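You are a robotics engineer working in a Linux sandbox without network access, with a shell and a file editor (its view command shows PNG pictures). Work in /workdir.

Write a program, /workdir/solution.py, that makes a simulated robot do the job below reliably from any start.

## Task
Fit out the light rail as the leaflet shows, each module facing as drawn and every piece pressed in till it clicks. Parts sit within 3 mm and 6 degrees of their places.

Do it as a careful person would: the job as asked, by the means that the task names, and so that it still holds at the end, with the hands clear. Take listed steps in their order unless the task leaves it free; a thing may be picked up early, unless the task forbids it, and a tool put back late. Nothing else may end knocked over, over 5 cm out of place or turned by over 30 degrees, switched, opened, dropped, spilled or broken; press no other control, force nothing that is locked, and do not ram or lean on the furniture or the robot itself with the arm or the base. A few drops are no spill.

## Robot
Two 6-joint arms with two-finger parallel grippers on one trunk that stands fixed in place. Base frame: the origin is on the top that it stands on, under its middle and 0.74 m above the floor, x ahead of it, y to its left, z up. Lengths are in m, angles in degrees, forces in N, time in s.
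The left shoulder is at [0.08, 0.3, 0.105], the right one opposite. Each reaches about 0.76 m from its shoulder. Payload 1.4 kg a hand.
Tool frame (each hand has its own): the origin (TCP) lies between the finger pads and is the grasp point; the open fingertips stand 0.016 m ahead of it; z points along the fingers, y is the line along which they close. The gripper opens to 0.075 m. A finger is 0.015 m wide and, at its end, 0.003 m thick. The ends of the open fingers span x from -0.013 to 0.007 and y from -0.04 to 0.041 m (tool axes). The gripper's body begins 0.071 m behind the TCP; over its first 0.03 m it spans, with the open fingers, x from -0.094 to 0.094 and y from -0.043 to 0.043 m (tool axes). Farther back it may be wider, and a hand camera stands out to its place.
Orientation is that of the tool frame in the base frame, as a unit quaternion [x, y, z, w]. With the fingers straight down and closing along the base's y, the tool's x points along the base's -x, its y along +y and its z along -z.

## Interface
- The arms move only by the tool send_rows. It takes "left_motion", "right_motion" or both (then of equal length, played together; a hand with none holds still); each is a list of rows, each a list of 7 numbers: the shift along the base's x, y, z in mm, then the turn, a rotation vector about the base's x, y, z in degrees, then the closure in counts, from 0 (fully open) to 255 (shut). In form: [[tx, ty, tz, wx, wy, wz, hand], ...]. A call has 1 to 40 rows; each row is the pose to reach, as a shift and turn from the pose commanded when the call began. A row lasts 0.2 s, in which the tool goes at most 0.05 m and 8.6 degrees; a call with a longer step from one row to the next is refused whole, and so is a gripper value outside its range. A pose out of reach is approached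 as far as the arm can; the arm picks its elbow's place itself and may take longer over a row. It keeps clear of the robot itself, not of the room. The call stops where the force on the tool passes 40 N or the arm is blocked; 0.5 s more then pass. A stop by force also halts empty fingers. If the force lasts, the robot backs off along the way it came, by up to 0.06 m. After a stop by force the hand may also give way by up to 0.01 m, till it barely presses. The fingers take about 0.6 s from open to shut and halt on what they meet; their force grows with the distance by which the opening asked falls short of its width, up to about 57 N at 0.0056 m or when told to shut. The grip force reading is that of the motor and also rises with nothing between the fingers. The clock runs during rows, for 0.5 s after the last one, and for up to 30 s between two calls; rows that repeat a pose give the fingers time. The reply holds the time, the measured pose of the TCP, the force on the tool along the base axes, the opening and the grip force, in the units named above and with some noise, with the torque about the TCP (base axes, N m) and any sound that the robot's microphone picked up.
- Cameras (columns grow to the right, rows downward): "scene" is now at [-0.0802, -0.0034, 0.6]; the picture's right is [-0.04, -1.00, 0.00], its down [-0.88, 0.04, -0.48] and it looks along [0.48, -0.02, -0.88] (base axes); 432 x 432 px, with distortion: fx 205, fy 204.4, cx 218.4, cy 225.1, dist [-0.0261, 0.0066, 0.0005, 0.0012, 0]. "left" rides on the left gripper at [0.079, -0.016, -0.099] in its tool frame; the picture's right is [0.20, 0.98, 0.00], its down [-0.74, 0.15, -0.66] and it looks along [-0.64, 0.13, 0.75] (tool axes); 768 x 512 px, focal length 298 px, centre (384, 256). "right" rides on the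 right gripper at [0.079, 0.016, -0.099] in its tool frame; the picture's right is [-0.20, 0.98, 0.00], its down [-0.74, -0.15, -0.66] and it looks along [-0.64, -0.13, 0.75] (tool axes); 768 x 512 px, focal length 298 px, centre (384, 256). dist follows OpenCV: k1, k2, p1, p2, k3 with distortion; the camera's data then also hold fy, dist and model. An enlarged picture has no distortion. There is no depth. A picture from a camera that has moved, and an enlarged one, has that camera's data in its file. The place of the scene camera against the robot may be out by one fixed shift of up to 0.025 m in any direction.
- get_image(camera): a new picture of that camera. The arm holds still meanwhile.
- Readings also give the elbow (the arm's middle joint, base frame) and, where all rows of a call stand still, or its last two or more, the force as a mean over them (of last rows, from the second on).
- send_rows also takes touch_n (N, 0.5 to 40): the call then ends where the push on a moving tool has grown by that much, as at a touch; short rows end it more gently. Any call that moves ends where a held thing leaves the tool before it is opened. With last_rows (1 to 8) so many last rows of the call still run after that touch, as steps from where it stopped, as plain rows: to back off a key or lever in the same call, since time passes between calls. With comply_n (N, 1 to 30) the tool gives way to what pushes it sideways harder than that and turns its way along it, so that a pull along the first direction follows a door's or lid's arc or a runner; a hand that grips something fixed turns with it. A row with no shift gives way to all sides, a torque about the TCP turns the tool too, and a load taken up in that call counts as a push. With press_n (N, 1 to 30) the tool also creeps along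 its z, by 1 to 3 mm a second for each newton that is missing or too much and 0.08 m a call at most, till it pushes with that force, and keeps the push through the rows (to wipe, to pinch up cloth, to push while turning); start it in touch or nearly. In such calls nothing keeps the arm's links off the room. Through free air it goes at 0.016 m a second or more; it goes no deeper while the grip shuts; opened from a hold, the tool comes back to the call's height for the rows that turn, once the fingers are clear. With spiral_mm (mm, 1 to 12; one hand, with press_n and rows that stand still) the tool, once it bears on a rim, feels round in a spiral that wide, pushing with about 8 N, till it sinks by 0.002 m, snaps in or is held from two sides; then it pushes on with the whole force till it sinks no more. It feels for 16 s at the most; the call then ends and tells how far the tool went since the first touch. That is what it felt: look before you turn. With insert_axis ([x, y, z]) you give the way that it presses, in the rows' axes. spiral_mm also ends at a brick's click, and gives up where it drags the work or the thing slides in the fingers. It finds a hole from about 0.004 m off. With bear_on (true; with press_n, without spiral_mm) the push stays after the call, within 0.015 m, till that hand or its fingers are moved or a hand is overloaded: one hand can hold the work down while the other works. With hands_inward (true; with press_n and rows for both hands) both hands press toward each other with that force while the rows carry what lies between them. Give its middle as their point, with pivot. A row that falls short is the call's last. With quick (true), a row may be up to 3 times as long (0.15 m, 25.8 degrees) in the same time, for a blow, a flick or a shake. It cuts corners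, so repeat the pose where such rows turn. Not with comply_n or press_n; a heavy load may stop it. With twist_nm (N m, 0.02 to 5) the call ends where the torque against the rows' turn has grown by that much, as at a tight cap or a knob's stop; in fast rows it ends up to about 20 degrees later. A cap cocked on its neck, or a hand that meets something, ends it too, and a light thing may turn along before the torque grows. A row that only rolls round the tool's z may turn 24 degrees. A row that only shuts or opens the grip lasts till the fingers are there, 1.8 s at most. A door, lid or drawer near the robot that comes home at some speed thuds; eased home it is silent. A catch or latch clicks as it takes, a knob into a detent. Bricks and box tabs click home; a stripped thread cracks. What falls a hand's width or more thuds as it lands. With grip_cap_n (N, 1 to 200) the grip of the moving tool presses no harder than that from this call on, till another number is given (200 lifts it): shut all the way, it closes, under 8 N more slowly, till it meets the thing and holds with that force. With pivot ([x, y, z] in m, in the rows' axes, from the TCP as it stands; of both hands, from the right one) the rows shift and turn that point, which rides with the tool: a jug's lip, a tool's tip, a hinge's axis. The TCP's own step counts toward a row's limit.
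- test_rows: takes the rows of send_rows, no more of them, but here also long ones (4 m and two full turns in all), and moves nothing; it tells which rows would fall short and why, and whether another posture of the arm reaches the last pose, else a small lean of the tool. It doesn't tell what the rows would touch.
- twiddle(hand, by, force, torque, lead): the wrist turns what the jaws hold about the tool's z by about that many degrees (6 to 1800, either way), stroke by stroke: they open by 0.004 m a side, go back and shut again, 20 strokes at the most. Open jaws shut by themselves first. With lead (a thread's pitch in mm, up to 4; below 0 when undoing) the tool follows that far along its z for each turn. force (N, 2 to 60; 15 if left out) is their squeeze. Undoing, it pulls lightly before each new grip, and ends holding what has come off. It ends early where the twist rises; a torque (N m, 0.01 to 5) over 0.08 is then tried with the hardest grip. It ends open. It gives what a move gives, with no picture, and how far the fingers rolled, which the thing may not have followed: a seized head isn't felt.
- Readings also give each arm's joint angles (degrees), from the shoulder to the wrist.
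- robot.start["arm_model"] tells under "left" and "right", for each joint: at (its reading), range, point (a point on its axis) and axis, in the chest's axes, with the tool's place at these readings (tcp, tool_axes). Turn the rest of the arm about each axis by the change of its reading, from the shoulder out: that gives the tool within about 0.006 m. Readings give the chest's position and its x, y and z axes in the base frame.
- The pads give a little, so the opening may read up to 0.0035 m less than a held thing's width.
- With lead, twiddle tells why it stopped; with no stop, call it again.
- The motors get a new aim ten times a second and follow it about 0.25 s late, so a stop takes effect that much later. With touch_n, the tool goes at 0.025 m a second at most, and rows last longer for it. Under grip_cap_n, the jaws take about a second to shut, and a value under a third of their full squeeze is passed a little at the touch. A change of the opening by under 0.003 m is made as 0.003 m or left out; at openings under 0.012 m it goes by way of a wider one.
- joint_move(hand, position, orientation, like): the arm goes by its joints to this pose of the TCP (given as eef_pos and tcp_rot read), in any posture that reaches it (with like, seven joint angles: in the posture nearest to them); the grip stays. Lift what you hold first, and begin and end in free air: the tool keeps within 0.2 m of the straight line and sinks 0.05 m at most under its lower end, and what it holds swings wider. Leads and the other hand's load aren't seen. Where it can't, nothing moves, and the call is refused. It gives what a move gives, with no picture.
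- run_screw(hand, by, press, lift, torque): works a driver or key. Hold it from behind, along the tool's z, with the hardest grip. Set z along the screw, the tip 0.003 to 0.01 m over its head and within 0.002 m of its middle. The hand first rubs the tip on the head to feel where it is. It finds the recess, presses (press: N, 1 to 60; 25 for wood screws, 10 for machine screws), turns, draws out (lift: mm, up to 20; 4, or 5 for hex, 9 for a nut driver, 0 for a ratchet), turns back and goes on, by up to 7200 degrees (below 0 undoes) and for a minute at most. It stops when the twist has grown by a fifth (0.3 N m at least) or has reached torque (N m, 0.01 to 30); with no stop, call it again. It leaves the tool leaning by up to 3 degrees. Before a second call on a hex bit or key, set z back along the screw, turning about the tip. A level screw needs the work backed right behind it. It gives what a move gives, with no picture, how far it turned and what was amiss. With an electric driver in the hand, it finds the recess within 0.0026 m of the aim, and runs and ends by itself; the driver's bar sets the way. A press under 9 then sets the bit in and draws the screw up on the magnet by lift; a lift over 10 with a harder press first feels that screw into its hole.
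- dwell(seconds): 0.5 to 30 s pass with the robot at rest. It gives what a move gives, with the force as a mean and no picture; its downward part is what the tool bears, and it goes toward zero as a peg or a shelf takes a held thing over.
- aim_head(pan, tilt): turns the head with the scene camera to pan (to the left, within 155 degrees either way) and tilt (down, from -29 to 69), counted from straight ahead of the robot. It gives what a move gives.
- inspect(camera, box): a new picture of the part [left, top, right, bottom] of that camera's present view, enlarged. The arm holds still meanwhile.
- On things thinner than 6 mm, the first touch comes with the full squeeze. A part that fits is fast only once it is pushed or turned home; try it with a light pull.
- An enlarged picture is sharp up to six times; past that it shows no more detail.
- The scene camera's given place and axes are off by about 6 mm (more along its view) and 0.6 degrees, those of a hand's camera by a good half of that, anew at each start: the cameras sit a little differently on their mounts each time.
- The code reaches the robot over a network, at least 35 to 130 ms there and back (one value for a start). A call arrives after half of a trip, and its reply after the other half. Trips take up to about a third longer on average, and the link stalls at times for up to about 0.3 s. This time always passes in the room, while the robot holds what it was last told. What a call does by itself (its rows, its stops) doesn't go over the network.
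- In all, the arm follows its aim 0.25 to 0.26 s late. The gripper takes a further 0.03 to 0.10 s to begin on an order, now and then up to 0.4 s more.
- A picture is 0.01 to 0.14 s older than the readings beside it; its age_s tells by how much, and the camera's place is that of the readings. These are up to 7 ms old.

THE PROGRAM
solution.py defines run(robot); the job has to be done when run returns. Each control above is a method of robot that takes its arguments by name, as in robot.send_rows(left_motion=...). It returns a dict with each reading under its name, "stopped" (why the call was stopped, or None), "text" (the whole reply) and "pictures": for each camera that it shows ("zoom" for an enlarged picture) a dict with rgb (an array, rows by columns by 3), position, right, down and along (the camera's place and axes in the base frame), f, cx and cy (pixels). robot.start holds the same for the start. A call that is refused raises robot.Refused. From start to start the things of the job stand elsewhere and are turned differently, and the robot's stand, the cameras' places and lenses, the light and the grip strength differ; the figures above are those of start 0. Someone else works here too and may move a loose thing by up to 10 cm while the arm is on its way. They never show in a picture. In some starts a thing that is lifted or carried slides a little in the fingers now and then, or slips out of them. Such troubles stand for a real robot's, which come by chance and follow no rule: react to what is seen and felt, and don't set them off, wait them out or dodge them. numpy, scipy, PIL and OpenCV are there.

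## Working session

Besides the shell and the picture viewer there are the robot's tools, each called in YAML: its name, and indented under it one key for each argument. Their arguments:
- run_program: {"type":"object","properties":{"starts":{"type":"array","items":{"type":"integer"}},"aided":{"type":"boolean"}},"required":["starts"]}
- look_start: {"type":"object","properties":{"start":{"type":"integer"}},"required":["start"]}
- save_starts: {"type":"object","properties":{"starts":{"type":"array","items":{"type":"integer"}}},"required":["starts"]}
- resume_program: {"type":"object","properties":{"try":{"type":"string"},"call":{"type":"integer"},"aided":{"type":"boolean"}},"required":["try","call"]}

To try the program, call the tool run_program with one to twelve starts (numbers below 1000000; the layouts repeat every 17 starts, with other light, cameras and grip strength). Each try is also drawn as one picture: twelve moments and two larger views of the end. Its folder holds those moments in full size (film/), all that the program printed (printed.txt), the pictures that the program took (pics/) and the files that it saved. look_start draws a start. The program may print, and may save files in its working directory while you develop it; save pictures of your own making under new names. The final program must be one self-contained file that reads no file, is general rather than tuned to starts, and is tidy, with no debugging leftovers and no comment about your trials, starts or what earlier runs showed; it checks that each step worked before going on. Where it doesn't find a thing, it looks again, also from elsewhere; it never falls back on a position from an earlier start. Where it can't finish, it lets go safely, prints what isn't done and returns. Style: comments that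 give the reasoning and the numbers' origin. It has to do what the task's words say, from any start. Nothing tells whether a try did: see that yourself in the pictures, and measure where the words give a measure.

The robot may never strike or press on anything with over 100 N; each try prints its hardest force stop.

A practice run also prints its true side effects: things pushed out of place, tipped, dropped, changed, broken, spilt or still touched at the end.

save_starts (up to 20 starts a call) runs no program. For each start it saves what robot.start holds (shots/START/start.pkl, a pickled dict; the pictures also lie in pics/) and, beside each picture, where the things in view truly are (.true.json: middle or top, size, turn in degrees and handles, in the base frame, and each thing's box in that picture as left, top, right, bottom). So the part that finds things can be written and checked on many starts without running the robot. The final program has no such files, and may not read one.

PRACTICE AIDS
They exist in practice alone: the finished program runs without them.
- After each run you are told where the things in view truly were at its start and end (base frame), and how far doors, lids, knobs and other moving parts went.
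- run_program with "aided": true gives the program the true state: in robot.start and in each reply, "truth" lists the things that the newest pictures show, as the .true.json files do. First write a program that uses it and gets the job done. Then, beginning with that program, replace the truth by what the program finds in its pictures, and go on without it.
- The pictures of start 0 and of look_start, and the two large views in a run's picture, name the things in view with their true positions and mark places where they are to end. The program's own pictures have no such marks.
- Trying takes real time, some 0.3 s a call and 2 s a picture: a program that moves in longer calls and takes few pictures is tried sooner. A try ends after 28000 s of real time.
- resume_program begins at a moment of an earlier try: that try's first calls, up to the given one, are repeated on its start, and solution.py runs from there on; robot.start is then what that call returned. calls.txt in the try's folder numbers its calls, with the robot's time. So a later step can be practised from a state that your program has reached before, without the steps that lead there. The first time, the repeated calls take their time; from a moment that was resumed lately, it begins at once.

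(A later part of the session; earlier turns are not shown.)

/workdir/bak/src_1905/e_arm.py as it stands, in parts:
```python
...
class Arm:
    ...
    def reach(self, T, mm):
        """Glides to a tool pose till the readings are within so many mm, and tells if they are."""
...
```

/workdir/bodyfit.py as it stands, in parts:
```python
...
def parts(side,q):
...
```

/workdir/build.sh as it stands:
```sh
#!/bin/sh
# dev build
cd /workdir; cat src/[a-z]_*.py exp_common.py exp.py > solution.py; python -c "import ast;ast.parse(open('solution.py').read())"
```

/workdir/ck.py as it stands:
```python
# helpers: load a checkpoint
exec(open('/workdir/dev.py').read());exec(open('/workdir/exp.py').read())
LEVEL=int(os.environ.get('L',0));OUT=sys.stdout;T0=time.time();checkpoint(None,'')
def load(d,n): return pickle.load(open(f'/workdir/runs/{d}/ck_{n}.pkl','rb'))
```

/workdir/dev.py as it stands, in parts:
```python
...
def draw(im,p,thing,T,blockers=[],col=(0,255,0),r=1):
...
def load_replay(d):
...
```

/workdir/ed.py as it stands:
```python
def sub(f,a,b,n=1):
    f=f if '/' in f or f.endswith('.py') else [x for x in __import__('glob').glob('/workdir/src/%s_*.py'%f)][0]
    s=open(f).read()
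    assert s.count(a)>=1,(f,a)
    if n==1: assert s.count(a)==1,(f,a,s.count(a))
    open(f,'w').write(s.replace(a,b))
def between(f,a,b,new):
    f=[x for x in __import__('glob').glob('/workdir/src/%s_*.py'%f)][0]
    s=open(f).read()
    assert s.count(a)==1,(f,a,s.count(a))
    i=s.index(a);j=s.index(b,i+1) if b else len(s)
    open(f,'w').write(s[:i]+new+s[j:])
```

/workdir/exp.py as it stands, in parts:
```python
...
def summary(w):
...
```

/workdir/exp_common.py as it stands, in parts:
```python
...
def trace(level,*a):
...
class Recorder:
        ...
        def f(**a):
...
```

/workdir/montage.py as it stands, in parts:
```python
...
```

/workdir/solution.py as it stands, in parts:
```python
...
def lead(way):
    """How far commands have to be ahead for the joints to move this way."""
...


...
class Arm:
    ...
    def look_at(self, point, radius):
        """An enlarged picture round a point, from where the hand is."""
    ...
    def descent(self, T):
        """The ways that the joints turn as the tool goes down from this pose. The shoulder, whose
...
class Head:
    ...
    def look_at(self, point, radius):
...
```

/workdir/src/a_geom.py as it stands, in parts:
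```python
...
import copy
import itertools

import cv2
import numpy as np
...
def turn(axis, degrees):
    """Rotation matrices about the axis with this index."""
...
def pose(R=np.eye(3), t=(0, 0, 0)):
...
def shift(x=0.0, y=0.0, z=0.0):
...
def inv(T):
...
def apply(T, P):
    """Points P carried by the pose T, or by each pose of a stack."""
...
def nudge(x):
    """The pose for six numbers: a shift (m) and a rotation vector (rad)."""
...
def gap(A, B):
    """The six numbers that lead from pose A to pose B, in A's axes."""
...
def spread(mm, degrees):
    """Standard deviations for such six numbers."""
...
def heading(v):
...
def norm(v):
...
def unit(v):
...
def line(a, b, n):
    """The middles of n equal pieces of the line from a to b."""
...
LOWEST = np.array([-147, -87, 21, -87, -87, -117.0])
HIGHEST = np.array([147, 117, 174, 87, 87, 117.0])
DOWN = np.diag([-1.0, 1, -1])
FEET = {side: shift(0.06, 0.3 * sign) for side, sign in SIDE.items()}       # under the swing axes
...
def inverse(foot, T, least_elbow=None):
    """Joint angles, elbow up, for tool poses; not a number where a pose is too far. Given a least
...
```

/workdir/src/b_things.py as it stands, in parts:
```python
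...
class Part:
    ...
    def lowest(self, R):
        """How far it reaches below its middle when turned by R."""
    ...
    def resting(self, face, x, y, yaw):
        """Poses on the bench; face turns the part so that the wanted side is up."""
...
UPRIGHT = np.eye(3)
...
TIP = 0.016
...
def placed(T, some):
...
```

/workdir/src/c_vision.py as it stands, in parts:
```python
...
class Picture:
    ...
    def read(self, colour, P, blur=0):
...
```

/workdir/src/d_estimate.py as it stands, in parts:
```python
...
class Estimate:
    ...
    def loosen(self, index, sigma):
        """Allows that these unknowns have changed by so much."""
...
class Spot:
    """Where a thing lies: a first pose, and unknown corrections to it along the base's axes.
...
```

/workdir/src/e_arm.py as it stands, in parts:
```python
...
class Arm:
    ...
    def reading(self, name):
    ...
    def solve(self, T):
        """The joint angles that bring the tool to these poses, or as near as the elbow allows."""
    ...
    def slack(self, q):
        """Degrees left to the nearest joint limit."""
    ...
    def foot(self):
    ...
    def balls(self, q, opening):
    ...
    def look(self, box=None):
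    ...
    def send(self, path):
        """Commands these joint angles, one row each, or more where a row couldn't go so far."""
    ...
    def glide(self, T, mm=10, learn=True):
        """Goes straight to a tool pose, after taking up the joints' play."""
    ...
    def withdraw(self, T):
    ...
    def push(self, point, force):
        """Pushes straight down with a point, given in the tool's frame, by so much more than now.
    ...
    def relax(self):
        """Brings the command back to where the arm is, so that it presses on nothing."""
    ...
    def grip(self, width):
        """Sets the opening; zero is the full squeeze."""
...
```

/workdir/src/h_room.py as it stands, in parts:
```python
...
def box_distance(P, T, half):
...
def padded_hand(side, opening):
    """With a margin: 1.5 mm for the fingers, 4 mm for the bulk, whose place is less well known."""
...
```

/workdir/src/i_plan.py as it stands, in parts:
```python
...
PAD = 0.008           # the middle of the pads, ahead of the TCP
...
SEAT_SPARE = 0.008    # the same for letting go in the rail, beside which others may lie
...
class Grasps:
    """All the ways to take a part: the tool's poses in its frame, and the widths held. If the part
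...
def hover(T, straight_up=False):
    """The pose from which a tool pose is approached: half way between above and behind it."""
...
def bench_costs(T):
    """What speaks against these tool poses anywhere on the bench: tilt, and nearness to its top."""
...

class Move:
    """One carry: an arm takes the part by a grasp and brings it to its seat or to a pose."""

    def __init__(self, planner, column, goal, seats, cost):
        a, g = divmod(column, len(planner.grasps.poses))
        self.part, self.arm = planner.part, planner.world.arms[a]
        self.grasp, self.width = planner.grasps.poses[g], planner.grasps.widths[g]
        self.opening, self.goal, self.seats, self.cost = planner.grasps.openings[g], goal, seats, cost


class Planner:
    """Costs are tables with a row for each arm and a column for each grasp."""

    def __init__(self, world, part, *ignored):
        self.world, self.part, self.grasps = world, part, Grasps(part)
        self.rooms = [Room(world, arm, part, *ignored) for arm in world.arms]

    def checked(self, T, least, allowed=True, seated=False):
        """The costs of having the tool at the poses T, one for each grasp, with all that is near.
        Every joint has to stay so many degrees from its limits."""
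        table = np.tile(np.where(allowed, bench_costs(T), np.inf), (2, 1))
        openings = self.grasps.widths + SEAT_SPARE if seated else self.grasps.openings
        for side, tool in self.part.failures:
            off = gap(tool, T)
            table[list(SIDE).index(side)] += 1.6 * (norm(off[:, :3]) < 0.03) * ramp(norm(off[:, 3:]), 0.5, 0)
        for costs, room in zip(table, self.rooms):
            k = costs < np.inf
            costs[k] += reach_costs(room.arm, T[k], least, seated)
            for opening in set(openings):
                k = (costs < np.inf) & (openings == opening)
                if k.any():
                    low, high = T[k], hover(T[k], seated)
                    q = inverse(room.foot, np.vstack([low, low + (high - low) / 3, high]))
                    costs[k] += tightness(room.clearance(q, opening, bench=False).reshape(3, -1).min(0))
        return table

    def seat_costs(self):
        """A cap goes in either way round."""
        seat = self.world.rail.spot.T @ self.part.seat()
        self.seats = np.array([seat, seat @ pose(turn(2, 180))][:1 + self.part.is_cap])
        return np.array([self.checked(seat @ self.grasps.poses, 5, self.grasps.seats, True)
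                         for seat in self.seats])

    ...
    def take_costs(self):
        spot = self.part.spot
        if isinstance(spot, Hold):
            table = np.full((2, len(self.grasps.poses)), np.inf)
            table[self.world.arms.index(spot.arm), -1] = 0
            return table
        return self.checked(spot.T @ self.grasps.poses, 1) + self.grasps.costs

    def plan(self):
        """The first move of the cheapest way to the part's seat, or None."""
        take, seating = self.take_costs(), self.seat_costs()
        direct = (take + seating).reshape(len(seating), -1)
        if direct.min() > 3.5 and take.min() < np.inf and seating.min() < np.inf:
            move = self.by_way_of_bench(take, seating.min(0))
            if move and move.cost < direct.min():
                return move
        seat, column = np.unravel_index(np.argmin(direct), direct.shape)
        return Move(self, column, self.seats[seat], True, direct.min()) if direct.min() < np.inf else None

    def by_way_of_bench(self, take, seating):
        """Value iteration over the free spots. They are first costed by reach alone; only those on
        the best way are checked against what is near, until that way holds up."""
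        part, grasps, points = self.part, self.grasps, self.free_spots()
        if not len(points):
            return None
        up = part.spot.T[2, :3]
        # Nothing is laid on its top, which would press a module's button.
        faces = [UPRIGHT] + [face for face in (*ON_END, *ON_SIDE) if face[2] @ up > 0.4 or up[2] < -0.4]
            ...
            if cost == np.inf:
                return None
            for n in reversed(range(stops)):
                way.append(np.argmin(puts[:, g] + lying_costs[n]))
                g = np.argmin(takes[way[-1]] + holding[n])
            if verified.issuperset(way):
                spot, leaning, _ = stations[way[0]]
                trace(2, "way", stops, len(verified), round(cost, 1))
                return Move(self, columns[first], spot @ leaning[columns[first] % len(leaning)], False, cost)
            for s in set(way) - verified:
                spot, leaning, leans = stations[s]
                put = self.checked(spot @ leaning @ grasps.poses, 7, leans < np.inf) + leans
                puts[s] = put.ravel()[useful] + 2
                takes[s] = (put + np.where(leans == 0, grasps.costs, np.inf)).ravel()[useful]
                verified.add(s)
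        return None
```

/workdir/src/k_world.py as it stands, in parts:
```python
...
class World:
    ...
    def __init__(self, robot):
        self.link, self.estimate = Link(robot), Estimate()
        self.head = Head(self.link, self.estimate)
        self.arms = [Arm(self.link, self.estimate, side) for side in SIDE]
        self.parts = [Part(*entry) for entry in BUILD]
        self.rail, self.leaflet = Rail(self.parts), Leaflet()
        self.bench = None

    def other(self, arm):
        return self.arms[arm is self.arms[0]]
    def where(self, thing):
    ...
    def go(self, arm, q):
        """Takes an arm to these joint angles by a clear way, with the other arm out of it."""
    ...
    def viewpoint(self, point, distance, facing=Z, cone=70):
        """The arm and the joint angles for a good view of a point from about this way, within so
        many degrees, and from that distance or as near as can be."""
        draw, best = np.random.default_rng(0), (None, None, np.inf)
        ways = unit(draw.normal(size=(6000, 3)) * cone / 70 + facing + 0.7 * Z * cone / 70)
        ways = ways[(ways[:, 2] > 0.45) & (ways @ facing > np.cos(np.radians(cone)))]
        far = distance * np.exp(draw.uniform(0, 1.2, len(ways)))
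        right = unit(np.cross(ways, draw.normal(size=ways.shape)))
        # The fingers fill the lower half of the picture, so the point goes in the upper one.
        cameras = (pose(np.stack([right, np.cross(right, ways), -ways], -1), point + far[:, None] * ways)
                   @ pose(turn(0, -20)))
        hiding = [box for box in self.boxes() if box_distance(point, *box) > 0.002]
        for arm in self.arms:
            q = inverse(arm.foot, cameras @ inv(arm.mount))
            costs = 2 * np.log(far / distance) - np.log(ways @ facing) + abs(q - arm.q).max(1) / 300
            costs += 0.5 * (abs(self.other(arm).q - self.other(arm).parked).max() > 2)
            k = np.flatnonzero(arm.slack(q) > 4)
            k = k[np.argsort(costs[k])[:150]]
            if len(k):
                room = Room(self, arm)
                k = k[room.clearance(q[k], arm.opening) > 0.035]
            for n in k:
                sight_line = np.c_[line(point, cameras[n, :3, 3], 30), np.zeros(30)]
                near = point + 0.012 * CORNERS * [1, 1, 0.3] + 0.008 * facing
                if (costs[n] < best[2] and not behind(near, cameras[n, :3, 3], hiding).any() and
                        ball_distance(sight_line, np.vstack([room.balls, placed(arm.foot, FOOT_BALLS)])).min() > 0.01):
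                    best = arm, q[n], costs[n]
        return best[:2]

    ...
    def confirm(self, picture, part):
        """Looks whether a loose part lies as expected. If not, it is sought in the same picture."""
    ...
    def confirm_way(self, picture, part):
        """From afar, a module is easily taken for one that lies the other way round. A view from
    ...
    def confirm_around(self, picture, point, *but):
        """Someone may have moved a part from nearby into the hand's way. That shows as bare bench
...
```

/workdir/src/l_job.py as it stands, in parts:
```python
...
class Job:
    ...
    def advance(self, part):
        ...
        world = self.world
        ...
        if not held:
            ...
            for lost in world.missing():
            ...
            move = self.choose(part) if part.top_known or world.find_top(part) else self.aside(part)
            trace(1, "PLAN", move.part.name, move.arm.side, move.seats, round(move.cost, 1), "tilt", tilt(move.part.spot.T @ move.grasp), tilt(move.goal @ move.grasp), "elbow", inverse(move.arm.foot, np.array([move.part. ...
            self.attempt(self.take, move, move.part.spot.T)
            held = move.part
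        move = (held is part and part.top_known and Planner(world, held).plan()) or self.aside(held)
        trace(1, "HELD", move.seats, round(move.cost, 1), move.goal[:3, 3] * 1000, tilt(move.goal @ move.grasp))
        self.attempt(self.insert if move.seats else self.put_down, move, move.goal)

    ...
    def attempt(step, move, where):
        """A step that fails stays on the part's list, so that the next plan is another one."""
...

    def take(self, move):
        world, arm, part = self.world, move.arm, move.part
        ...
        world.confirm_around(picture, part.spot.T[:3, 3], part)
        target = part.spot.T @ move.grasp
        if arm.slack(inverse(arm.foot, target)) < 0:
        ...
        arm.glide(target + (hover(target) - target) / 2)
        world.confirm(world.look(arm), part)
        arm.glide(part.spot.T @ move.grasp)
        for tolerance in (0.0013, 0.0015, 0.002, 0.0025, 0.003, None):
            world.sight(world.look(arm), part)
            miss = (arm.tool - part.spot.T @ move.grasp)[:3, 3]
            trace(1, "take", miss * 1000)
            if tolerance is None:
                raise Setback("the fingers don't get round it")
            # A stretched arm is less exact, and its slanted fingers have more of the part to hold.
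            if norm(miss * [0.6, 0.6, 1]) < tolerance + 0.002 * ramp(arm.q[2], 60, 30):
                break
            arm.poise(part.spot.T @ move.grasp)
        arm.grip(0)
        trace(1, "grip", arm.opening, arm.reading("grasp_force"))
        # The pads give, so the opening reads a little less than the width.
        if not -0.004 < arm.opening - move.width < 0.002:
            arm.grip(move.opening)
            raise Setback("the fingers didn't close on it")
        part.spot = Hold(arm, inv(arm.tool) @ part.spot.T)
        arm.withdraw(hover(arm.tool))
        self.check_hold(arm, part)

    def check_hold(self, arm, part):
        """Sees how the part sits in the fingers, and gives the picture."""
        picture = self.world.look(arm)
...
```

View /workdir/v/f69a.png

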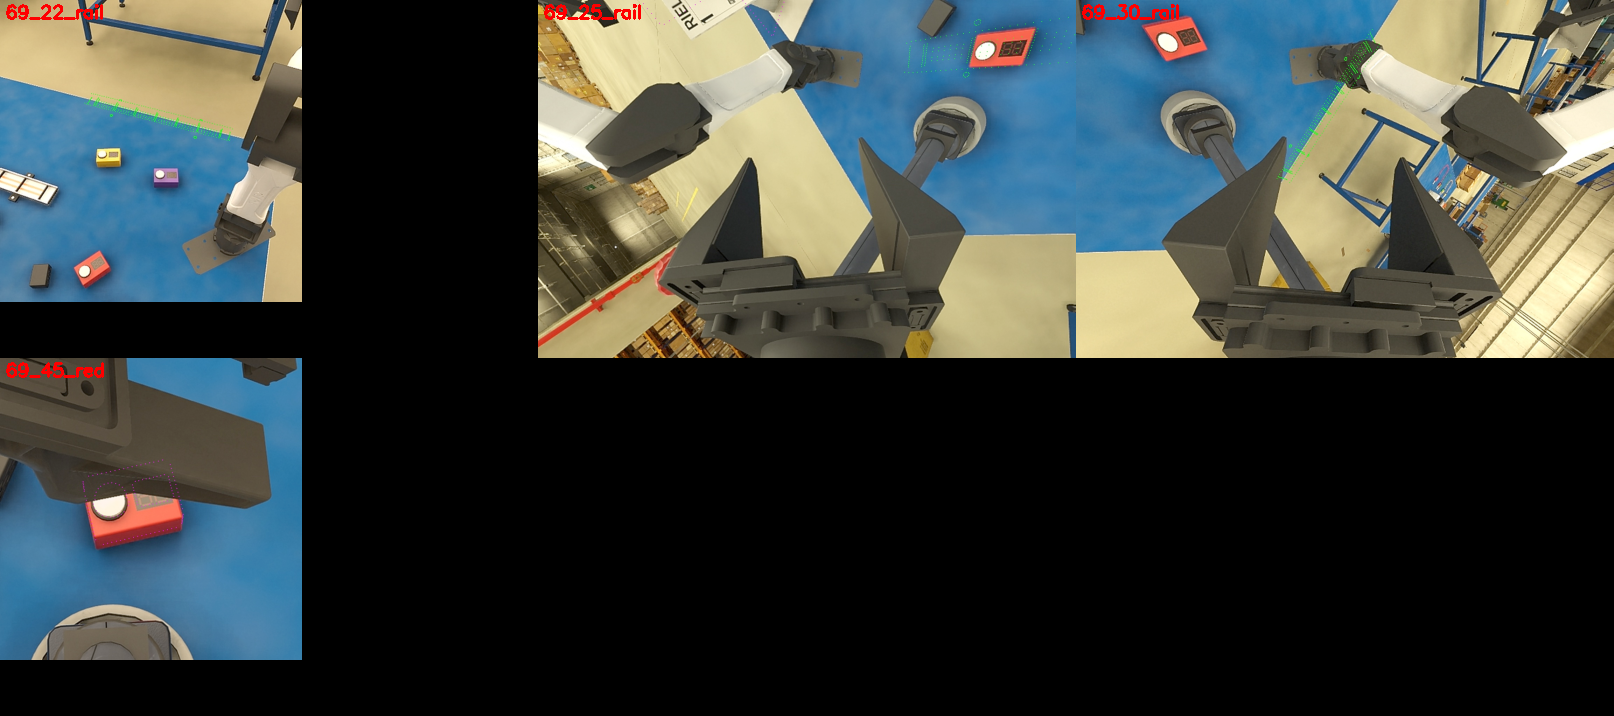

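View /workdir/v/f77a.png

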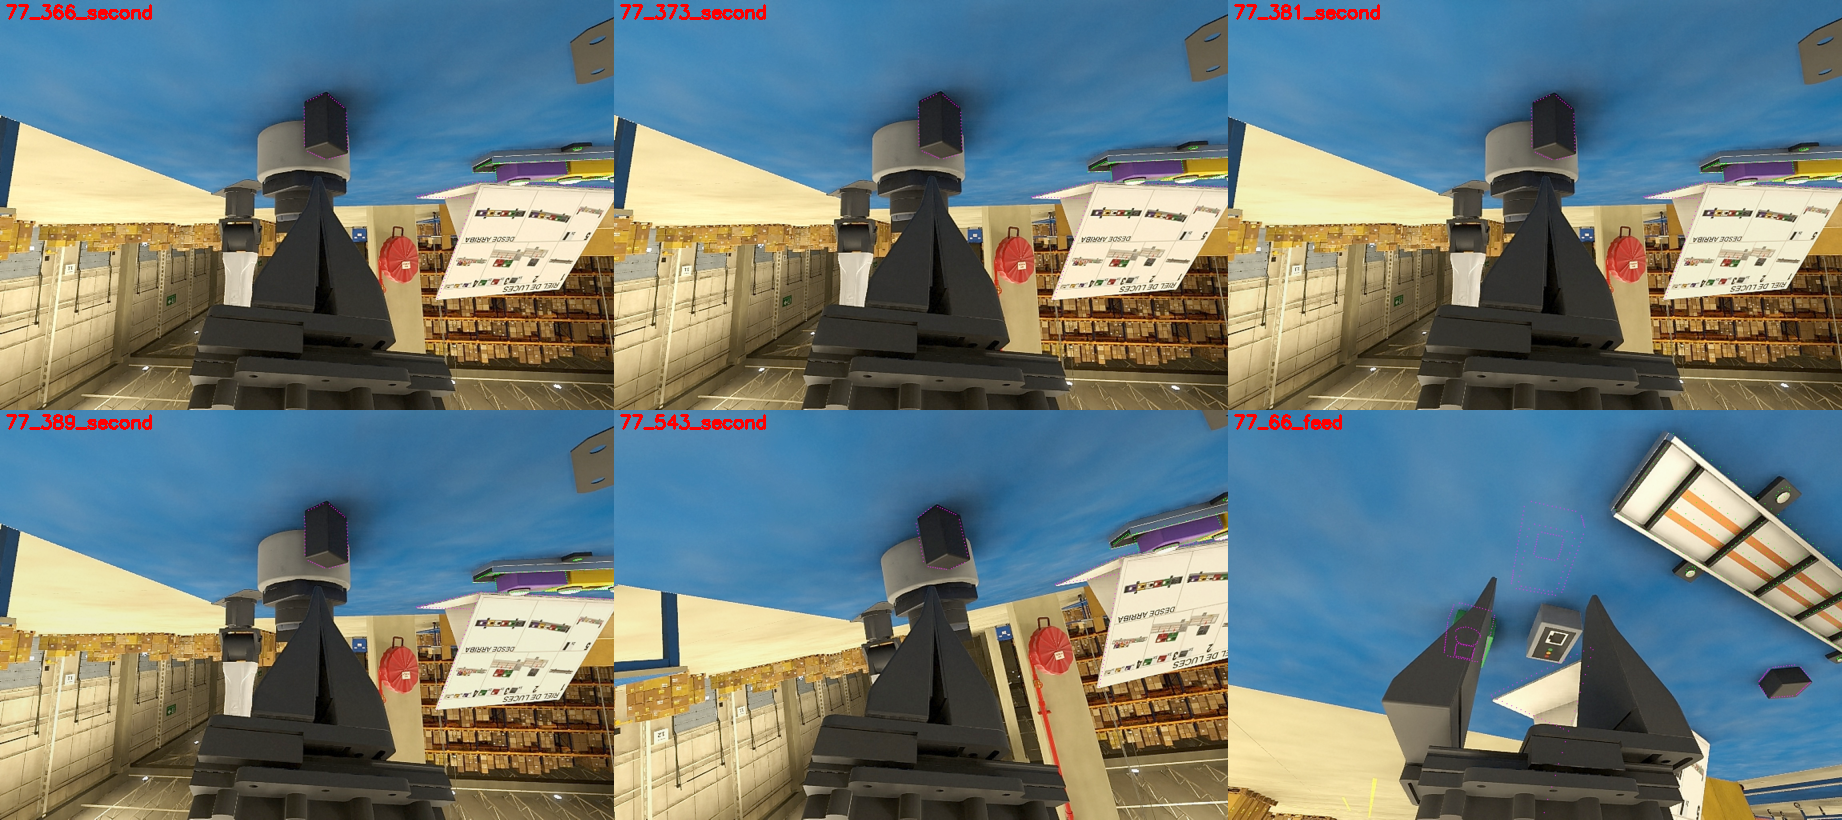

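```bash
cd /workdir && cp -r src bak/src_r034 && cat > /tmp/e2.py <<'EOF'
exec(open('/workdir/ed.py').read())
between('i','class Move:','class Planner:','''class Move(NamedTuple):
    """One carry: an arm brings a part to a goal. The step tells how: "seat", "lay" or "pull"."""
    step: str
    part: Part
    arm: Arm
    grasp: np.ndarray         # the tool's pose in the part's frame
    width: float
    opening: float
    goal: np.ndarray
    cost: float


''')
sub('a','''import itertools
''','''import itertools
from typing import NamedTuple
''')
between('i','    def checked(self','        for side, tool in self.part.failures','''    def move(self, step, column, goal, cost):
        a, g = divmod(column, len(self.grasps.poses))
        return Move(step, self.part, self.world.arms[a], self.grasps.poses[g], self.grasps.widths[g],
                    self.grasps.openings[g], goal, cost)

    def checked(self, T, openings, least, allowed=True, seated=False):
        """The costs of having the tool at the poses T, with all that is near. Every joint has to
        stay so many degrees from its limits."""
        table = np.tile(np.where(allowed, bench_costs(T), np.inf), (2, 1))
''')
sub('i','''        return np.array([self.checked(seat @ self.grasps.poses, 5, self.grasps.seats, True)
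                         for seat in self.seats])''','''        return np.array([self.checked(seat @ self.grasps.poses, self.grasps.widths + SEAT_SPARE, 5,
                                      self.grasps.seats, True) for seat in self.seats])''')
sub('i','self.checked(spot.T @ self.grasps.poses, 1)','self.checked(spot.T @ self.grasps.poses, self.grasps.openings, 1)')
sub('i','self.checked(spot @ leaning @ grasps.poses, 7,','self.checked(spot @ leaning @ grasps.poses, grasps.openings, 7,')
sub('i','Move(self, column, self.seats[seat], True, direct.min())','self.move("seat", column, self.seats[seat], direct.min())')
sub('i','Move(self, columns[first], spot @ leaning[columns[first] % len(leaning)], False, cost)','self.move("lay", columns[first], spot @ leaning[columns[first] % len(leaning)], cost)')
sub('i','''        take, seating = self.take_costs(), self.seat_costs()
''','''        take, seating = self.take_costs(), self.seat_costs()
        trace(1, "takecost", take.min())
        if take.min() > 3.5 and (move := self.pull()):
            return move
''')
sub('i','''    def by_way_of_bench(self''','''    def pull(self):
        """A move that draws a far part 6 cm nearer, by shut fingers on its top and clear of a
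        button. The hand can then point straight away from the shoulder, which adds some 5 cm of reach."""
        part, T = self.part, self.part.spot.T
        a = np.argmin([norm(T[:3, 3] - room.foot[:3, 3]) for room in self.rooms])
        out = (T[:3, 3] - self.rooms[a].foot[:3, 3]) * [1, 1, 0]
        top = T[:3, 3] - 0.4 * part.half[0] * T[:3, 0] * [1, 1, 0] + part.lowest(T[:3, :3]) * Z
        turns = [turn(2, heading(out)) @ turn(1, -tilt) @ turn(2, roll) @ DOWN
                 for tilt in range(20, 61, 10) for roll in (-40, 0, 40)]
        tools, shut = pose(turns, top) @ shift(z=-TIP), np.zeros(len(turns))
        for aside in (0, -25, 25, -50, 50) if norm(out) > 0.55 else ():
            shifts = pose(t=line(0 * X, -0.06 * turn(2, aside) @ unit(out), 6))
            body = placed(shifts, part.balls(T)).reshape(-1, 4)
            costs = self.checked(tools, shut, 3)[a] + self.checked(shifts[-1] @ tools, shut, 3)[a]
            if costs.min() < np.inf and all(box_distance(body[:, :3], *box).min() > 0.008 for box in self.rooms[a].boxes):
                return Move("pull", part, self.world.arms[a], inv(T) @ tools[np.argmin(costs)], 0, 0,
                            shifts[-1] @ T, costs.min())
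        return None

    def by_way_of_bench(self''')
sub('l','''            self.attempt(self.take, move, move.part.spot.T)
''','''            if move.step == "pull":
                return self.attempt(self.pull, move, move.part.spot.T)
            self.attempt(self.take, move, move.part.spot.T)
''')
sub('l','self.insert if move.seats else','self.insert if move.step == "seat" else')
sub('l','move.arm.side, move.seats','move.arm.side, move.step')
sub('l','"HELD", move.seats','"HELD", move.step')
between('l','    def take(self, move):','        target = part.spot.T @ move.grasp','''    def approach(self, move):
        """Brings the hand half way from above the part to its grasp, and sees that all is as known."""
        world, arm, part = self.world, move.arm, move.part
        arm.grip(move.opening)
        world.go(arm, arm.solve(hover(part.spot.T @ move.grasp)))
        world.estimate.loosen(part.spot.index, spread(1, 1)[part.spot.free])
        picture = world.look(arm)
        world.confirm(picture, part)
        world.confirm_way(picture, part)
        world.confirm_around(picture, part.spot.T[:3, 3], part)
''')
sub('l','''        world.confirm(world.look(arm), part)
        arm.glide(part.spot.T @ move.grasp)
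''','''        world.confirm(world.look(arm), part)

    def pull(self, move):
        """The fingers hold better on the part than that does on the bench; 4 N is ten times its weight."""
        world, arm, part = self.world, move.arm, move.part
        way = (move.goal - part.spot.T)[:3, 3]
        self.approach(move)
        arm.glide(part.spot.T @ move.grasp, mm=5, learn=False)
        arm.push(TIP * Z, 4)
        trace(1, "pull", gap(part.spot.T @ move.grasp, arm.tool), arm.reading("ft_force"))
        path = arm.solve(pose(t=np.linspace(0 * way, way, 12)) @ arm.tool)
        arm.send(path + arm.sent - path[0])
        trace(1, "pulled", gap(move.goal @ move.grasp, arm.tool), arm.reading("ft_force"))
        arm.relax()
        arm.withdraw(hover(arm.tool, True))
        part.spot = Spot(world.estimate, move.goal, 10, 15)
        world.confirm(world.look(arm), part)
        trace(1, "pulled", gap(move.goal, part.spot.T))

    def take(self, move):
        world, arm, part = self.world, move.arm, move.part
        self.approach(move)
        arm.glide(part.spot.T @ move.grasp)
''')
# viewpoints
sub('k','''        self.bench = None

''','''        self.bench, self.draw = None, np.random.default_rng(0)

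''')
sub('k','''        draw, best = np.random.default_rng(0), (None, None, np.inf)
''','''        draw, best = self.draw, (None, None, np.inf)
''')
sub('k','''            k = np.flatnonzero(arm.slack(q) > 4)
''','''            costs += draw.uniform(0, 0.3, len(q))          # so a second look is from elsewhere
            k = np.flatnonzero(arm.slack(q) > 4)
''')
sub('k','''                sight_line = np.c_[line(point, cameras[n, :3, 3], 30), np.zeros(30)]
''','''                # The robot is blanked out of pictures, so it mustn't be close behind the point either.
                sight_line = balls(line(point + 0.015 * Z - 0.15 * ways[n], cameras[n, :3, 3], 40), 0)
''')
EOF
python /tmp/e2.py && sed -i 's/^        w=pickle.load(open(cfg\[0\],.rb.));/&w.draw=getattr(w,"draw",np.random.default_rng(0));/' exp.py && grep -n "w.draw" exp.py | cut -c1-120; ./build.sh && echo /workdir/runs/034_start69/ck_108.pkl > resume.txt; sed -n 105,110p runs/034_start69/calls.txt | cut -c1-100; cat > /tmp/t1.py <<'EOF'
exec(open('/workdir/ck.py').read())
w=load('034_start69',108)
p=w.parts[0]
for ign in ((),(w.leaflet,)):
    pl=Planner(w,p,*ign);m=pl.plan();print(m and (m.step,m.cost,m.goal[:3,3],tilt(p.spot.T@m.grasp),inverse(m.arm.foot,p.spot.T@m.grasp)))
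EOF
export OMP_NUM_THREADS=1; python /tmp/t1.py; grep -h "^PLAN" runs/03[24]*/log.txt | awk '{print}' | grep -E "elbow \[ ?[2-5][0-9]\." | head -20
```

```text
34:        w=pickle.load(open(cfg[0],'rb'));w.draw=getattr(w,"draw",np.random.default_rng(0));w.link.robot=Recorder(robo
105 228.2 s send_rows
106 231.2 s send_rows
107 231.4 s get_image
108 232.0 s inspect
109 237.5 s send_rows
110 240.5 s send_rows
None
('pull', np.float64(1.8452165189873808), array([0.65, 0.45, 0.01]), 50, array([13.05, 61.55, 43.86, 24.81,  0.51,  0.85]))
PLAN feed module left False 6.6 tilt 45 45 elbow [ 30. 148.]
PLAN feed module left False 10.3 tilt 50 42 elbow [ 26. 143.]
PLAN feed module left False 15.0 tilt 50 -32 elbow [ 30. 120.]
PLAN feed module left False 14.4 tilt 50 42 elbow [ 22. 142.]
PLAN feed module left False 15.6 tilt 50 42 elbow [ 24. 142.]
PLAN feed module left False 19.5 tilt 50 -32 elbow [ 31. 120.]
PLAN feed module left False 21.5 tilt 50 -32 elbow [ 32. 120.]
PLAN feed module left False 23.3 tilt 50 -32 elbow [ 31. 120.]
PLAN feed module left False 25.0 tilt 50 -32 elbow [ 31. 120.]
PLAN feed module left False 26.5 tilt 45 -45 elbow [ 25. 150.]
PLAN feed module left False 28.2 tilt 45 -45 elbow [ 25. 150.]
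PLAN red module left False 6.3 tilt 40 40 elbow [ 34. 108.]
PLAN red module left False 7.9 tilt 40 40 elbow [ 34. 108.]
PLAN yellow module left False 2.5 tilt 25 25 elbow [51. 91.]
PLAN red module left False 5.2 tilt 50 42 elbow [ 46. 127.]
PLAN second end cap right False 4.4 tilt 45 -37 elbow [ 56. 108.]
PLAN second end cap right False 5.9 tilt 40 -42 elbow [ 47. 108.]
PLAN purple module right True 1.2 tilt 15 15 elbow [ 59. 136.]
PLAN feed module left False 5.8 tilt 50 42 elbow [ 49. 138.]
PLAN green module left True 1.7 tilt -15 -15 elbow [ 51. 121.]
```

resume_program:
  try: "034_start69"
  call: 108
  aided: true

```text
start 69: the program ran to its end; ended at 1081 s after 571 calls; force stops 1, the hardest at 40 N; side effects: none; picture: runs/035_start69/film.png
truly, at the start (base frame, m): feed module middle [0.698, 0.454, 0.013], turned 132.0 degrees; green light module middle [0.65, 0.261, 0.016], turned 127.0 degrees; red light module middle [0.123, -0.017, 0.016], turned 100.0 degrees; white light module middle [0.35, 0.262, 0.016], turned 165.0 degrees; yellow light module middle [0.367, -0.14, 0.016], turned 67.0 degrees; purple light module middle [0.251, -0.243, 0.016], turned 64.0 degrees; end cap middle [0.155, 0.079, 0.011], turned 67.0 degrees; end cap middle [0.325, 0.157, 0.011], turned 96.0 degrees; light rail leaflet middle [0.301, 0.507, 0.133], turned 52.0 degrees
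truly, at the end (base frame, m): feed module middle [0.36, 0.056, 0.021], turned 45.0 degrees; green light module middle [0.404, 0.1, 0.024], turned 45.0 degrees; red light module middle [0.448, 0.144, 0.024], turned 45.0 degrees; white light module middle [0.492, 0.188, 0.024], turned 45.0 degrees; yellow light module middle [0.536, 0.232, 0.024], turned 45.0 degrees; purple light module middle [0.58, 0.276, 0.024], turned 45.0 degrees; end cap middle [0.611, 0.307, 0.024], turned 45.0 degrees; end cap middle [0.329, 0.025, 0.023], turned -135.0 degrees; light rail leaflet middle [0.282, 0.528, 0.133], turned 45.0 degrees
DONE {'the left arm stopped: stopped in row 10 (left': 1} real 518
```

```bash
cd /workdir && head -50 runs/035_start69/log.txt | cut -c1-190; grep -B4 -A3 "stopped in" runs/035_start69/log.txt | cut -c1-200; grep takecost runs/035_start69/log.txt | tr '\n' ' '
```

```text
takecost inf
takecost inf
takecost inf
takecost inf
takecost inf
takecost inf
push left [ 0  1  2  7  8  9 10 11 12 13 14 19 20 21 22 23 24 25 31 32 33 34 35] [ 21.22 -10.93 -19.57  10.66 -11.94 -14.4   17.01  21.22  23.56  19.3    6.47  22.1   21.34  21.51  21.34  22
pushed [1.23 15.64 0.00 | 0.00 0.00 -9.00] [3.48 19.32 0.00 | 0.00 0.00 -8.35]
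takecost inf
PLAN feed module left pull 1.8 tilt 50 50 elbow [44. 75.]
pull [-4.50 0.09 -0.52 | -0.18 -1.06 0.35] [4.1, 1.1, 4.6]
pulled [15.95 0.32 13.93 | -0.65 1.36 0.08] [7.3, 1.4, 2.1]
sight feed module True 0.75 104 moved [-22.44 -49.27 1.02 | -0.00 0.10 0.80] sig [15.93 15.40 3.43 | 0.59 0.52 21.23]
sight feed module False 0.74 103 moved [-22.43 -49.27 1.03 | -0.04 0.08 0.83] sig [18.04 17.58 3.43 | 0.59 0.52 24.06]
sight feed module False 0.75 104 moved [-22.44 -49.29 1.01 | 0.03 0.06 0.77] sig [21.60 19.67 14.87 | 1.89 1.47 24.11]
pulled [-18.97 -42.51 0.00 | 0.00 0.00 0.81]
takecost inf
PLAN feed module left pull 1.7 tilt 50 50 elbow [46. 76.]
pull [-5.25 3.16 0.47 | -0.48 -0.69 0.35] [3.1, 1.0, 4.5]
pulled [15.54 3.61 14.62 | -0.45 1.64 0.35] [4.9, 0.9, 2.0]
sight feed module True 0.77 109 moved [-27.12 -49.38 0.82 | 0.04 0.20 -0.46] sig [15.90 15.32 3.36 | 0.57 0.51 21.24]
sight feed module False 0.77 109 moved [-27.13 -49.39 0.82 | 0.05 0.20 -0.46] sig [18.02 17.51 3.36 | 0.57 0.51 24.06]
sight feed module False 0.76 107 moved [-27.11 -49.31 0.84 | 0.19 0.17 -0.59] sig [21.54 19.64 14.79 | 1.88 1.47 24.12]
pulled [-23.04 -43.38 0.00 | 0.00 0.00 -0.35]
takecost inf
PLAN feed module left pull 1.7 tilt 50 50 elbow [47. 76.]
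pull [-5.17 -0.07 0.71 | 0.31 -0.74 -0.25] [1.1, 0.1, 3.9]
pulled [14.40 -0.71 15.91 | 0.02 1.27 -0.50] [5.7, 1.9, 2.4]
pulled [-21.55 -43.92 0.00 | 0.00 0.00 0.19]
takecost inf
PLAN feed module left pull 1.7 tilt 50 50 elbow [48. 77.]
pull [-4.22 1.89 -0.21 | -0.02 -0.48 0.19] [-1.8, -1.3, 3.6]
pulled [14.88 2.17 15.68 | -0.32 1.39 -0.09] [5.1, 0.7, 2.3]
sight feed module True 0.76 106 moved [-25.94 -50.94 0.46 | 0.33 0.06 -0.46] sig [15.89 15.25 3.42 | 0.58 0.51 21.25]
sight feed module False 0.77 107 moved [-25.93 -50.95 0.44 | 0.37 0.06 -0.43] sig [18.01 17.45 3.42 | 0.58 0.51 24.07]
pulled [-23.45 -46.41 0.00 | 0.00 0.00 -0.58]
takecost inf
PLAN feed module left pull 1.7 tilt 50 50 elbow [47. 76.]
pull [-4.30 -0.04 0.37 | -0.25 -0.35 0.43] [-6.4, -0.4, 3.0]
pulled [14.66 0.15 15.60 | -0.64 1.56 0.15] [5.1, 1.9, 1.6]
sight feed module True 0.77 108 moved [-24.19 -52.11 0.41 | 0.08 0.10 0.08] sig [17.46 15.76 3.44 | 0.60 0.52 21.29]
sight feed module False 0.78 109 moved [-24.19 -52.11 0.40 | 0.11 0.09 0.11] sig [19.41 17.90 3.44 | 0.60 0.52 24.11]
sight feed module False 0.78 109 moved [-24.20 -52.10 0.39 | 0.17 0.08 0.10] sig [22.74 19.95 14.77 | 1.90 1.47 24.16]
pulled [-21.86 -45.97 0.00 | 0.00 0.00 0.08]
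takecost inf
PLAN feed module left pull 1.7 tilt 50 50 elbow [47. 76.]
pull [-3.94 -0.22 0.01 | -0.16 -0.62 -0.20] [-4.7, -0.3, 4.2]
pulled [14.80 -0.42 15.98 | -0.43 1.69 -0.38] [4.4, 2.1, 1.4]
sight feed module True 0.77 110 moved [-24.84 -50.67 0.30 | 0.15 0.07 -0.10] sig [16.59 15.45 3.49 | 0.59 0.52 21.28]
sight feed module False 0.77 110 moved [-24.84 -50.67 0.30 | 0.10 0.06 -0.04] sig [18.63 17.62 3.49 | 0.59 0.52 24.10]
takecost inf
PLAN feed module left pull 1.7 tilt 50 50 elbow [48. 76.]
pull [-6.26 -1.13 0.90 | 0.08 -0.96 0.06] [5.7, 1.2, 6.0]
  @call 186
feed module: the left arm stopped: stopped in row 10 (left hand): the force on the tool passed its limit at 40 N (the readings are from after the stop); the commanded pose is now the measured one
takecost inf
PLAN feed module left pull 2.0 tilt 50 50 elbow [51. 79.]
pull [-4.15 1.82 -0.53 | -0.25 -0.67 0.08] [2.5, 1.1, 4.4]
takecost inf takecost inf takecost inf takecost inf takecost inf takecost inf takecost inf takecost inf takecost inf takecost inf takecost inf takecost inf takecost inf takecost inf takecost inf takecost inf takecost inf takecost inf takecost inf takecost 6.115562610118777 takecost 4.437700136283448 takecost 3.1420653095915876 takecost 0.0 takecost 5.451990764383366e-05 takecost 0.0 takecost 1.0946603133921204 takecost 0.0 takecost 0.0015328920208162987 takecost 0.0 takecost 0.21938454789430253 takecost 0.0 takecost 0.0076156762117362085 takecost 0.0 takecost 0.012318484188197762 takecost 0.0 takecost 0.0076156762117362085 takecost 0.0 takecost 0.007993401087298775 takecost 0.0 takecost 0.006303847752372182 takecost 0.0 takecost 0.20284060189234376 takecost 0.0 takecost 0.025221563781087263 takecost 0.0 takecost 0.31177691032095073 takecost 0.0 takecost 0.008301249789276394 takecost 0.0 
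```

```bash
cd /workdir && grep -v "^sight" runs/035_start69/log.txt | sed -n 36,110p | cut -c1-150; export OMP_NUM_THREADS=1; cat > /tmp/t2.py <<'EOF'
exec(open('/workdir/dev.py').read())
L=load_replay('/workdir/runs/035_start69')
last=None
for k,(n,a,r) in enumerate(L[:160]):
    for t in r.get('truth',[]) or []:
        if t['name'].startswith('feed'):
            c=(tuple(np.round(t['centre'],3)),t.get('yaw'))
            if c!=last: print(k+108,c)
            last=c
EOF
python /tmp/t2.py
```

```text
pull [-3.94 -0.22 0.01 | -0.16 -0.62 -0.20] [-4.7, -0.3, 4.2]
pulled [14.80 -0.42 15.98 | -0.43 1.69 -0.38] [4.4, 2.1, 1.4]
pulled [-22.36 -45.53 0.00 | 0.00 0.00 -0.03]
takecost inf
PLAN feed module left pull 1.7 tilt 50 50 elbow [48. 76.]
pull [-6.26 -1.13 0.90 | 0.08 -0.96 0.06] [5.7, 1.2, 6.0]
  @call 186
feed module: the left arm stopped: stopped in row 10 (left hand): the force on the tool passed its limit at 40 N (the readings are from after the stop
takecost inf
PLAN feed module left pull 2.0 tilt 50 50 elbow [51. 79.]
pull [-4.15 1.82 -0.53 | -0.25 -0.67 0.08] [2.5, 1.1, 4.4]
pulled [11.86 -8.48 16.08 | 0.64 1.00 -0.17] [5.3, 1.3, 0.9]
pulled [-21.83 -45.92 0.00 | 0.00 0.00 0.74]
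takecost inf
PLAN feed module left pull 2.0 tilt 50 50 elbow [52. 79.]
pull [-3.36 2.83 0.71 | -0.34 -0.56 0.21] [-1.2, -0.5, 4.6]
pulled [11.94 -9.33 14.79 | 1.26 1.21 0.14] [6.7, 0.8, 2.0]
pulled [-23.68 -44.47 0.00 | 0.00 0.00 0.05]
takecost inf
PLAN feed module left pull 2.0 tilt 50 50 elbow [53. 80.]
pull [-3.22 2.30 0.27 | -0.32 -0.73 0.32] [-4.8, -1.3, 3.4]
pulled [10.47 -8.15 17.19 | 0.96 1.05 0.22] [4.1, 1.7, 1.1]
pulled [-24.61 -44.42 0.00 | 0.00 0.00 0.55]
takecost inf
PLAN feed module left pull 2.0 tilt 50 50 elbow [53. 80.]
pull [-3.34 1.56 -1.08 | -0.00 -0.38 0.20] [-4.6, -1.0, 4.4]
pulled [10.50 -9.59 15.92 | 1.35 0.96 0.13] [4.9, 0.9, 2.0]
pulled [-23.61 -45.16 0.00 | 0.00 0.00 -0.15]
takecost inf
PLAN feed module left pull 2.0 tilt 50 50 elbow [54. 80.]
pull [-2.95 2.31 -0.54 | -0.32 -0.30 -0.28] [-1.2, -0.4, 5.4]
pulled [12.57 -8.08 15.56 | 0.71 1.31 -0.76] [5.1, 0.7, 1.3]
pulled [-22.01 -46.35 0.00 | 0.00 0.00 0.29]
takecost inf
PLAN feed module left pull 2.0 tilt 50 50 elbow [55. 81.]
pull [-4.66 3.83 1.69 | -0.47 -1.03 0.23] [3.2, 0.3, 4.8]
pulled [10.49 -9.00 16.99 | 1.10 0.71 0.15] [4.9, 1.4, 1.8]
pulled [-22.72 -46.70 0.00 | 0.00 0.00 -0.18]
takecost 6.115562610118777
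PLAN feed module left pull 2.0 tilt 50 50 elbow [55. 81.]
pull [-2.75 3.08 -0.49 | -0.43 -0.34 -0.18] [1.7, -0.4, 4.6]
pulled [10.72 -9.57 15.91 | 0.76 1.30 -0.32] [6.0, 2.0, 1.7]
pulled [-21.74 -46.60 0.00 | 0.00 0.00 0.27]
takecost 4.437700136283448
PLAN feed module left pull 2.0 tilt 50 50 elbow [55. 81.]
pull [-2.07 3.97 -0.19 | -0.11 -0.37 -0.00] [-3.1, -0.9, 3.6]
pulled [11.18 -9.00 15.96 | 1.48 1.23 0.15] [6.3, -0.2, 1.7]
pulled [-22.12 -46.92 0.00 | 0.00 0.00 0.16]
takecost 3.1420653095915876
PLAN feed module left lay 7.0 tilt 50 42 elbow [ 47. 150.]
  unseen feed module 275
take [1.35 3.62 1.11]
take [ -2.27  -1.42 -10.03]
take [-0.39  0.54 -3.76]
take [-1.15  0.42 -6.73]
take [0.41 0.25 2.69]
grip 0.0568 52.5
takecost 0.0
HELD lay 3.5 [190. 130.  13.] 48
put -1.921868298657793 [-0.89 -1.37 -1.92 | 0.00 0.00 0.00]
takecost 5.451990764383366e-05
PLAN feed module left seat 0.7 tilt 0 0 elbow [122.  90.]
take [ 0.6  -0.81  0.92]
grip 0.039 53.0
takecost 0.0
HELD seat 0.7 [323.97  54.05  20.  ] 0
miss [-1.21 0.03 34.09 | 0.55 0.50 0.26]
miss [-0.61 -0.19 11.00 | 0.06 0.35 0.04]
miss [-0.07 0.01 6.61 | -0.05 0.45 0.15]
press False [-1.6, 1.0, 8.1] [-0.06 0.46 4.52 | -0.05 0.45 0.30]
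press False [0.3, -0.9, 12.8] [-1.23 0.47 3.61 | -0.00 0.55 0.04]
['heard: snap']
press True [-0.9, -0.3, 14.3] [-0.65 1.08 -0.90 | 0.51 0.58 0.04]
== feed module True call 320 clock 546 real 176
takecost 1.0946603133921204
108 ((np.float64(0.698), np.float64(0.454), np.float64(0.013)), 132.0)
125 ((np.float64(0.699), np.float64(0.454), np.float64(0.013)), 132.0)
135 ((np.float64(0.699), np.float64(0.455), np.float64(0.013)), 132.0)
145 ((np.float64(0.7), np.float64(0.455), np.float64(0.013)), 132.0)
155 ((np.float64(0.701), np.float64(0.456), np.float64(0.013)), 132.0)
165 ((np.float64(0.702), np.float64(0.457), np.float64(0.013)), 132.0)
175 ((np.float64(0.702), np.float64(0.457), np.float64(0.013)), 131.0)
183 ((np.float64(0.703), np.float64(0.457), np.float64(0.013)), 132.0)
185 ((np.float64(0.704), np.float64(0.458), np.float64(0.013)), 132.0)
195 ((np.float64(0.704), np.float64(0.458), np.float64(0.013)), 131.0)
235 ((np.float64(0.704), np.float64(0.459), np.float64(0.013)), 131.0)
245 ((np.float64(0.704), np.float64(0.458), np.float64(0.013)), 131.0)
```

```bash
cd /workdir && export OMP_NUM_THREADS=1; cat > /tmp/t3.py <<'EOF'
exec(open('/workdir/dev.py').read())
part=Part('feed','grey',1);foot=FEET['left']@nudge(spread([0,0,-3],[-0.2,-0.9,0]))
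G=Grasps(part)
def reach(yaw,phi,psi=0,el=28):
    best=(0,)
    T0=part.resting(UPRIGHT,0,0,yaw)
    for s in ((1,-1) if phi else (1,)):
      for s2 in ((1,-1) if psi else (1,)):
        P=T0@G.poses;pads=apply(P,[PAD*Z])[:,0]
        ax=np.cross(P[:,:3,1],Z);ok=abs(P[:,2,1])<.1
        R=turn(2,s2*psi)@Rotation.from_rotvec(s*phi*ax,degrees=True).as_matrix()
        inward=-unit(pads*[1,1,0]-0*Z)
        pads2=pads-np.outer(G.widths/2*np.tan(np.radians(phi)),Z)+inward*(G.widths/2*np.tan(np.radians(psi)))[:,None]
        T=pose(R@P[:,:3,:3],pads2)@shift(z=-PAD)
        c=np.array([(lambda h:(h[:,2]-h[:,3]).min())(placed(t,padded_hand('left',o))) for t,o in zip(T,G.openings)])
        ok&=c>0.002
        for r in np.arange(0.76,0.55,-0.002):
            q=inverse(foot,shift(0.06+r,0.3)@T[ok]);good=(q[:,2]>el)&(np.minimum(q-LOWEST,HIGHEST-q).min(1)>1)
            if good.any():
                t=T[ok][good][0];best=max(best,(round(r,3),round(np.degrees(np.arccos(-t[2,2]))),round(G.widths[ok][good][0]*1000)));break
    return best
for yaw in (0,15,30,45,62,75,90,105,118,135,150,165):
    print(yaw,[reach(yaw,p) for p in (0,8,15,22)],reach(yaw,0,12),reach(yaw,15,12))
EOF
python /tmp/t3.py | sed 's/np.float64//g'
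```

```text
0 [((0.704), 50, 40), ((0.704), 50, 40), (0,), (0,)] ((0.696), 50, 40) (0,)
15 [((0.696), 50, 40), ((0.706), 50, 40), (0,), (0,)] ((0.698), 50, 40) (0,)
30 [((0.676), 50, 40), ((0.692), 50, 40), (0,), (0,)] ((0.688), 50, 40) (0,)
45 [((0.64), 50, 40), ((0.664), 50, 40), (0,), (0,)] ((0.664), 50, 40) (0,)
62 [((0.672), 50, 58), ((0.614), 50, 40), (0,), (0,)] ((0.68), 50, 58) (0,)
75 [((0.688), 50, 58), ((0.566), 50, 40), (0,), (0,)] ((0.688), 50, 58) (0,)
90 [((0.694), 50, 58), (0,), (0,), (0,)] ((0.686), 50, 58) (0,)
105 [((0.688), 50, 58), ((0.568), 50, 40), (0,), (0,)] ((0.688), 50, 58) (0,)
118 [((0.672), 50, 58), ((0.614), 50, 40), (0,), (0,)] ((0.68), 50, 58) (0,)
135 [((0.64), 50, 40), ((0.664), 50, 40), (0,), (0,)] ((0.664), 50, 40) (0,)
150 [((0.676), 50, 40), ((0.692), 50, 40), (0,), (0,)] ((0.688), 50, 40) (0,)
165 [((0.696), 50, 40), ((0.706), 50, 40), (0,), (0,)] ((0.698), 50, 40) (0,)
```

```bash
cd /workdir && cat > exp_cam.py <<'EOF'
def go_on(w):
    arm=w.arms[1]
    for tl in (62,70):
        R=turn(1,-tl)@DOWN
        p=np.array([0.55,-0.33,0.11])
        w.go(arm,arm.solve(pose(R,p)))
        for z in np.arange(0.085,0.0,-0.004):
            p[2]=z;q=arm.solve(pose(R,p));arm.send([q+lead(arm.descent(pose(R,p)))]*3)
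            T=arm.tool;c=apply(T,[0.088,0.018,-0.11]);f=arm.reading('ft_force')
            print(tl,round(z*1000),'tcp',(T[2,3]*1000).round(1),'cam centre',(c[2]*1000).round(1),'tilt',tilt(T),f,arm.reading('wrist_torque'))
            if f[2]>7 or T[2,3]-z>0.022: break
        pic=w.head.look_at(c,0.1);cv2.imwrite('cam%d.png'%tl,pic.rgb[...,::-1])
        a=w.arms[0];pic=a.look_at(c,0.08);cv2.imwrite('camb%d.png'%tl,pic.rgb[...,::-1])
        arm.glide(pose(R,[0.55,-0.33,0.12]))
    summary(w)
EOF
cat src/[a-z]_*.py exp_common.py exp.py exp_cam.py > solution.py
```

```text
(no output)
```

resume_program:
  try: "034_start69"
  call: 108
  aided: true

```text
start 69: the program ran to its end; ended at 275 s after 32 calls; force stops 0; side effects: none; picture: runs/036_start69/film.png
truly, at the start (base frame, m): feed module middle [0.698, 0.454, 0.013], turned 132.0 degrees; green light module middle [0.65, 0.261, 0.016], turned 127.0 degrees; red light module middle [0.123, -0.017, 0.016], turned 100.0 degrees; white light module middle [0.35, 0.262, 0.016], turned 165.0 degrees; yellow light module middle [0.367, -0.14, 0.016], turned 67.0 degrees; purple light module middle [0.251, -0.243, 0.016], turned 64.0 degrees; end cap middle [0.155, 0.079, 0.011], turned 67.0 degrees; end cap middle [0.325, 0.157, 0.011], turned 96.0 degrees; light rail leaflet middle [0.301, 0.507, 0.133], turned 52.0 degrees
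truly, at the end (base frame, m): feed module middle [0.698, 0.454, 0.013], turned 132.0 degrees; green light module middle [0.65, 0.261, 0.016], turned 127.0 degrees; red light module middle [0.123, -0.017, 0.016], turned 100.0 degrees; white light module middle [0.35, 0.262, 0.016], turned 165.0 degrees; yellow light module middle [0.367, -0.14, 0.016], turned 67.0 degrees; purple light module middle [0.251, -0.243, 0.016], turned 64.0 degrees; end cap middle [0.155, 0.079, 0.011], turned 67.0 degrees; end cap middle [0.325, 0.157, 0.011], turned 96.0 degrees; light rail leaflet middle [0.301, 0.507, 0.133], turned 52.0 degrees
[ WARN:0@8.255] global loadsave.cpp:1063 imwrite_ Unsupported depth image for selected encoder is fallbacked to CV_8U.
NOT DONE {} real 14
```

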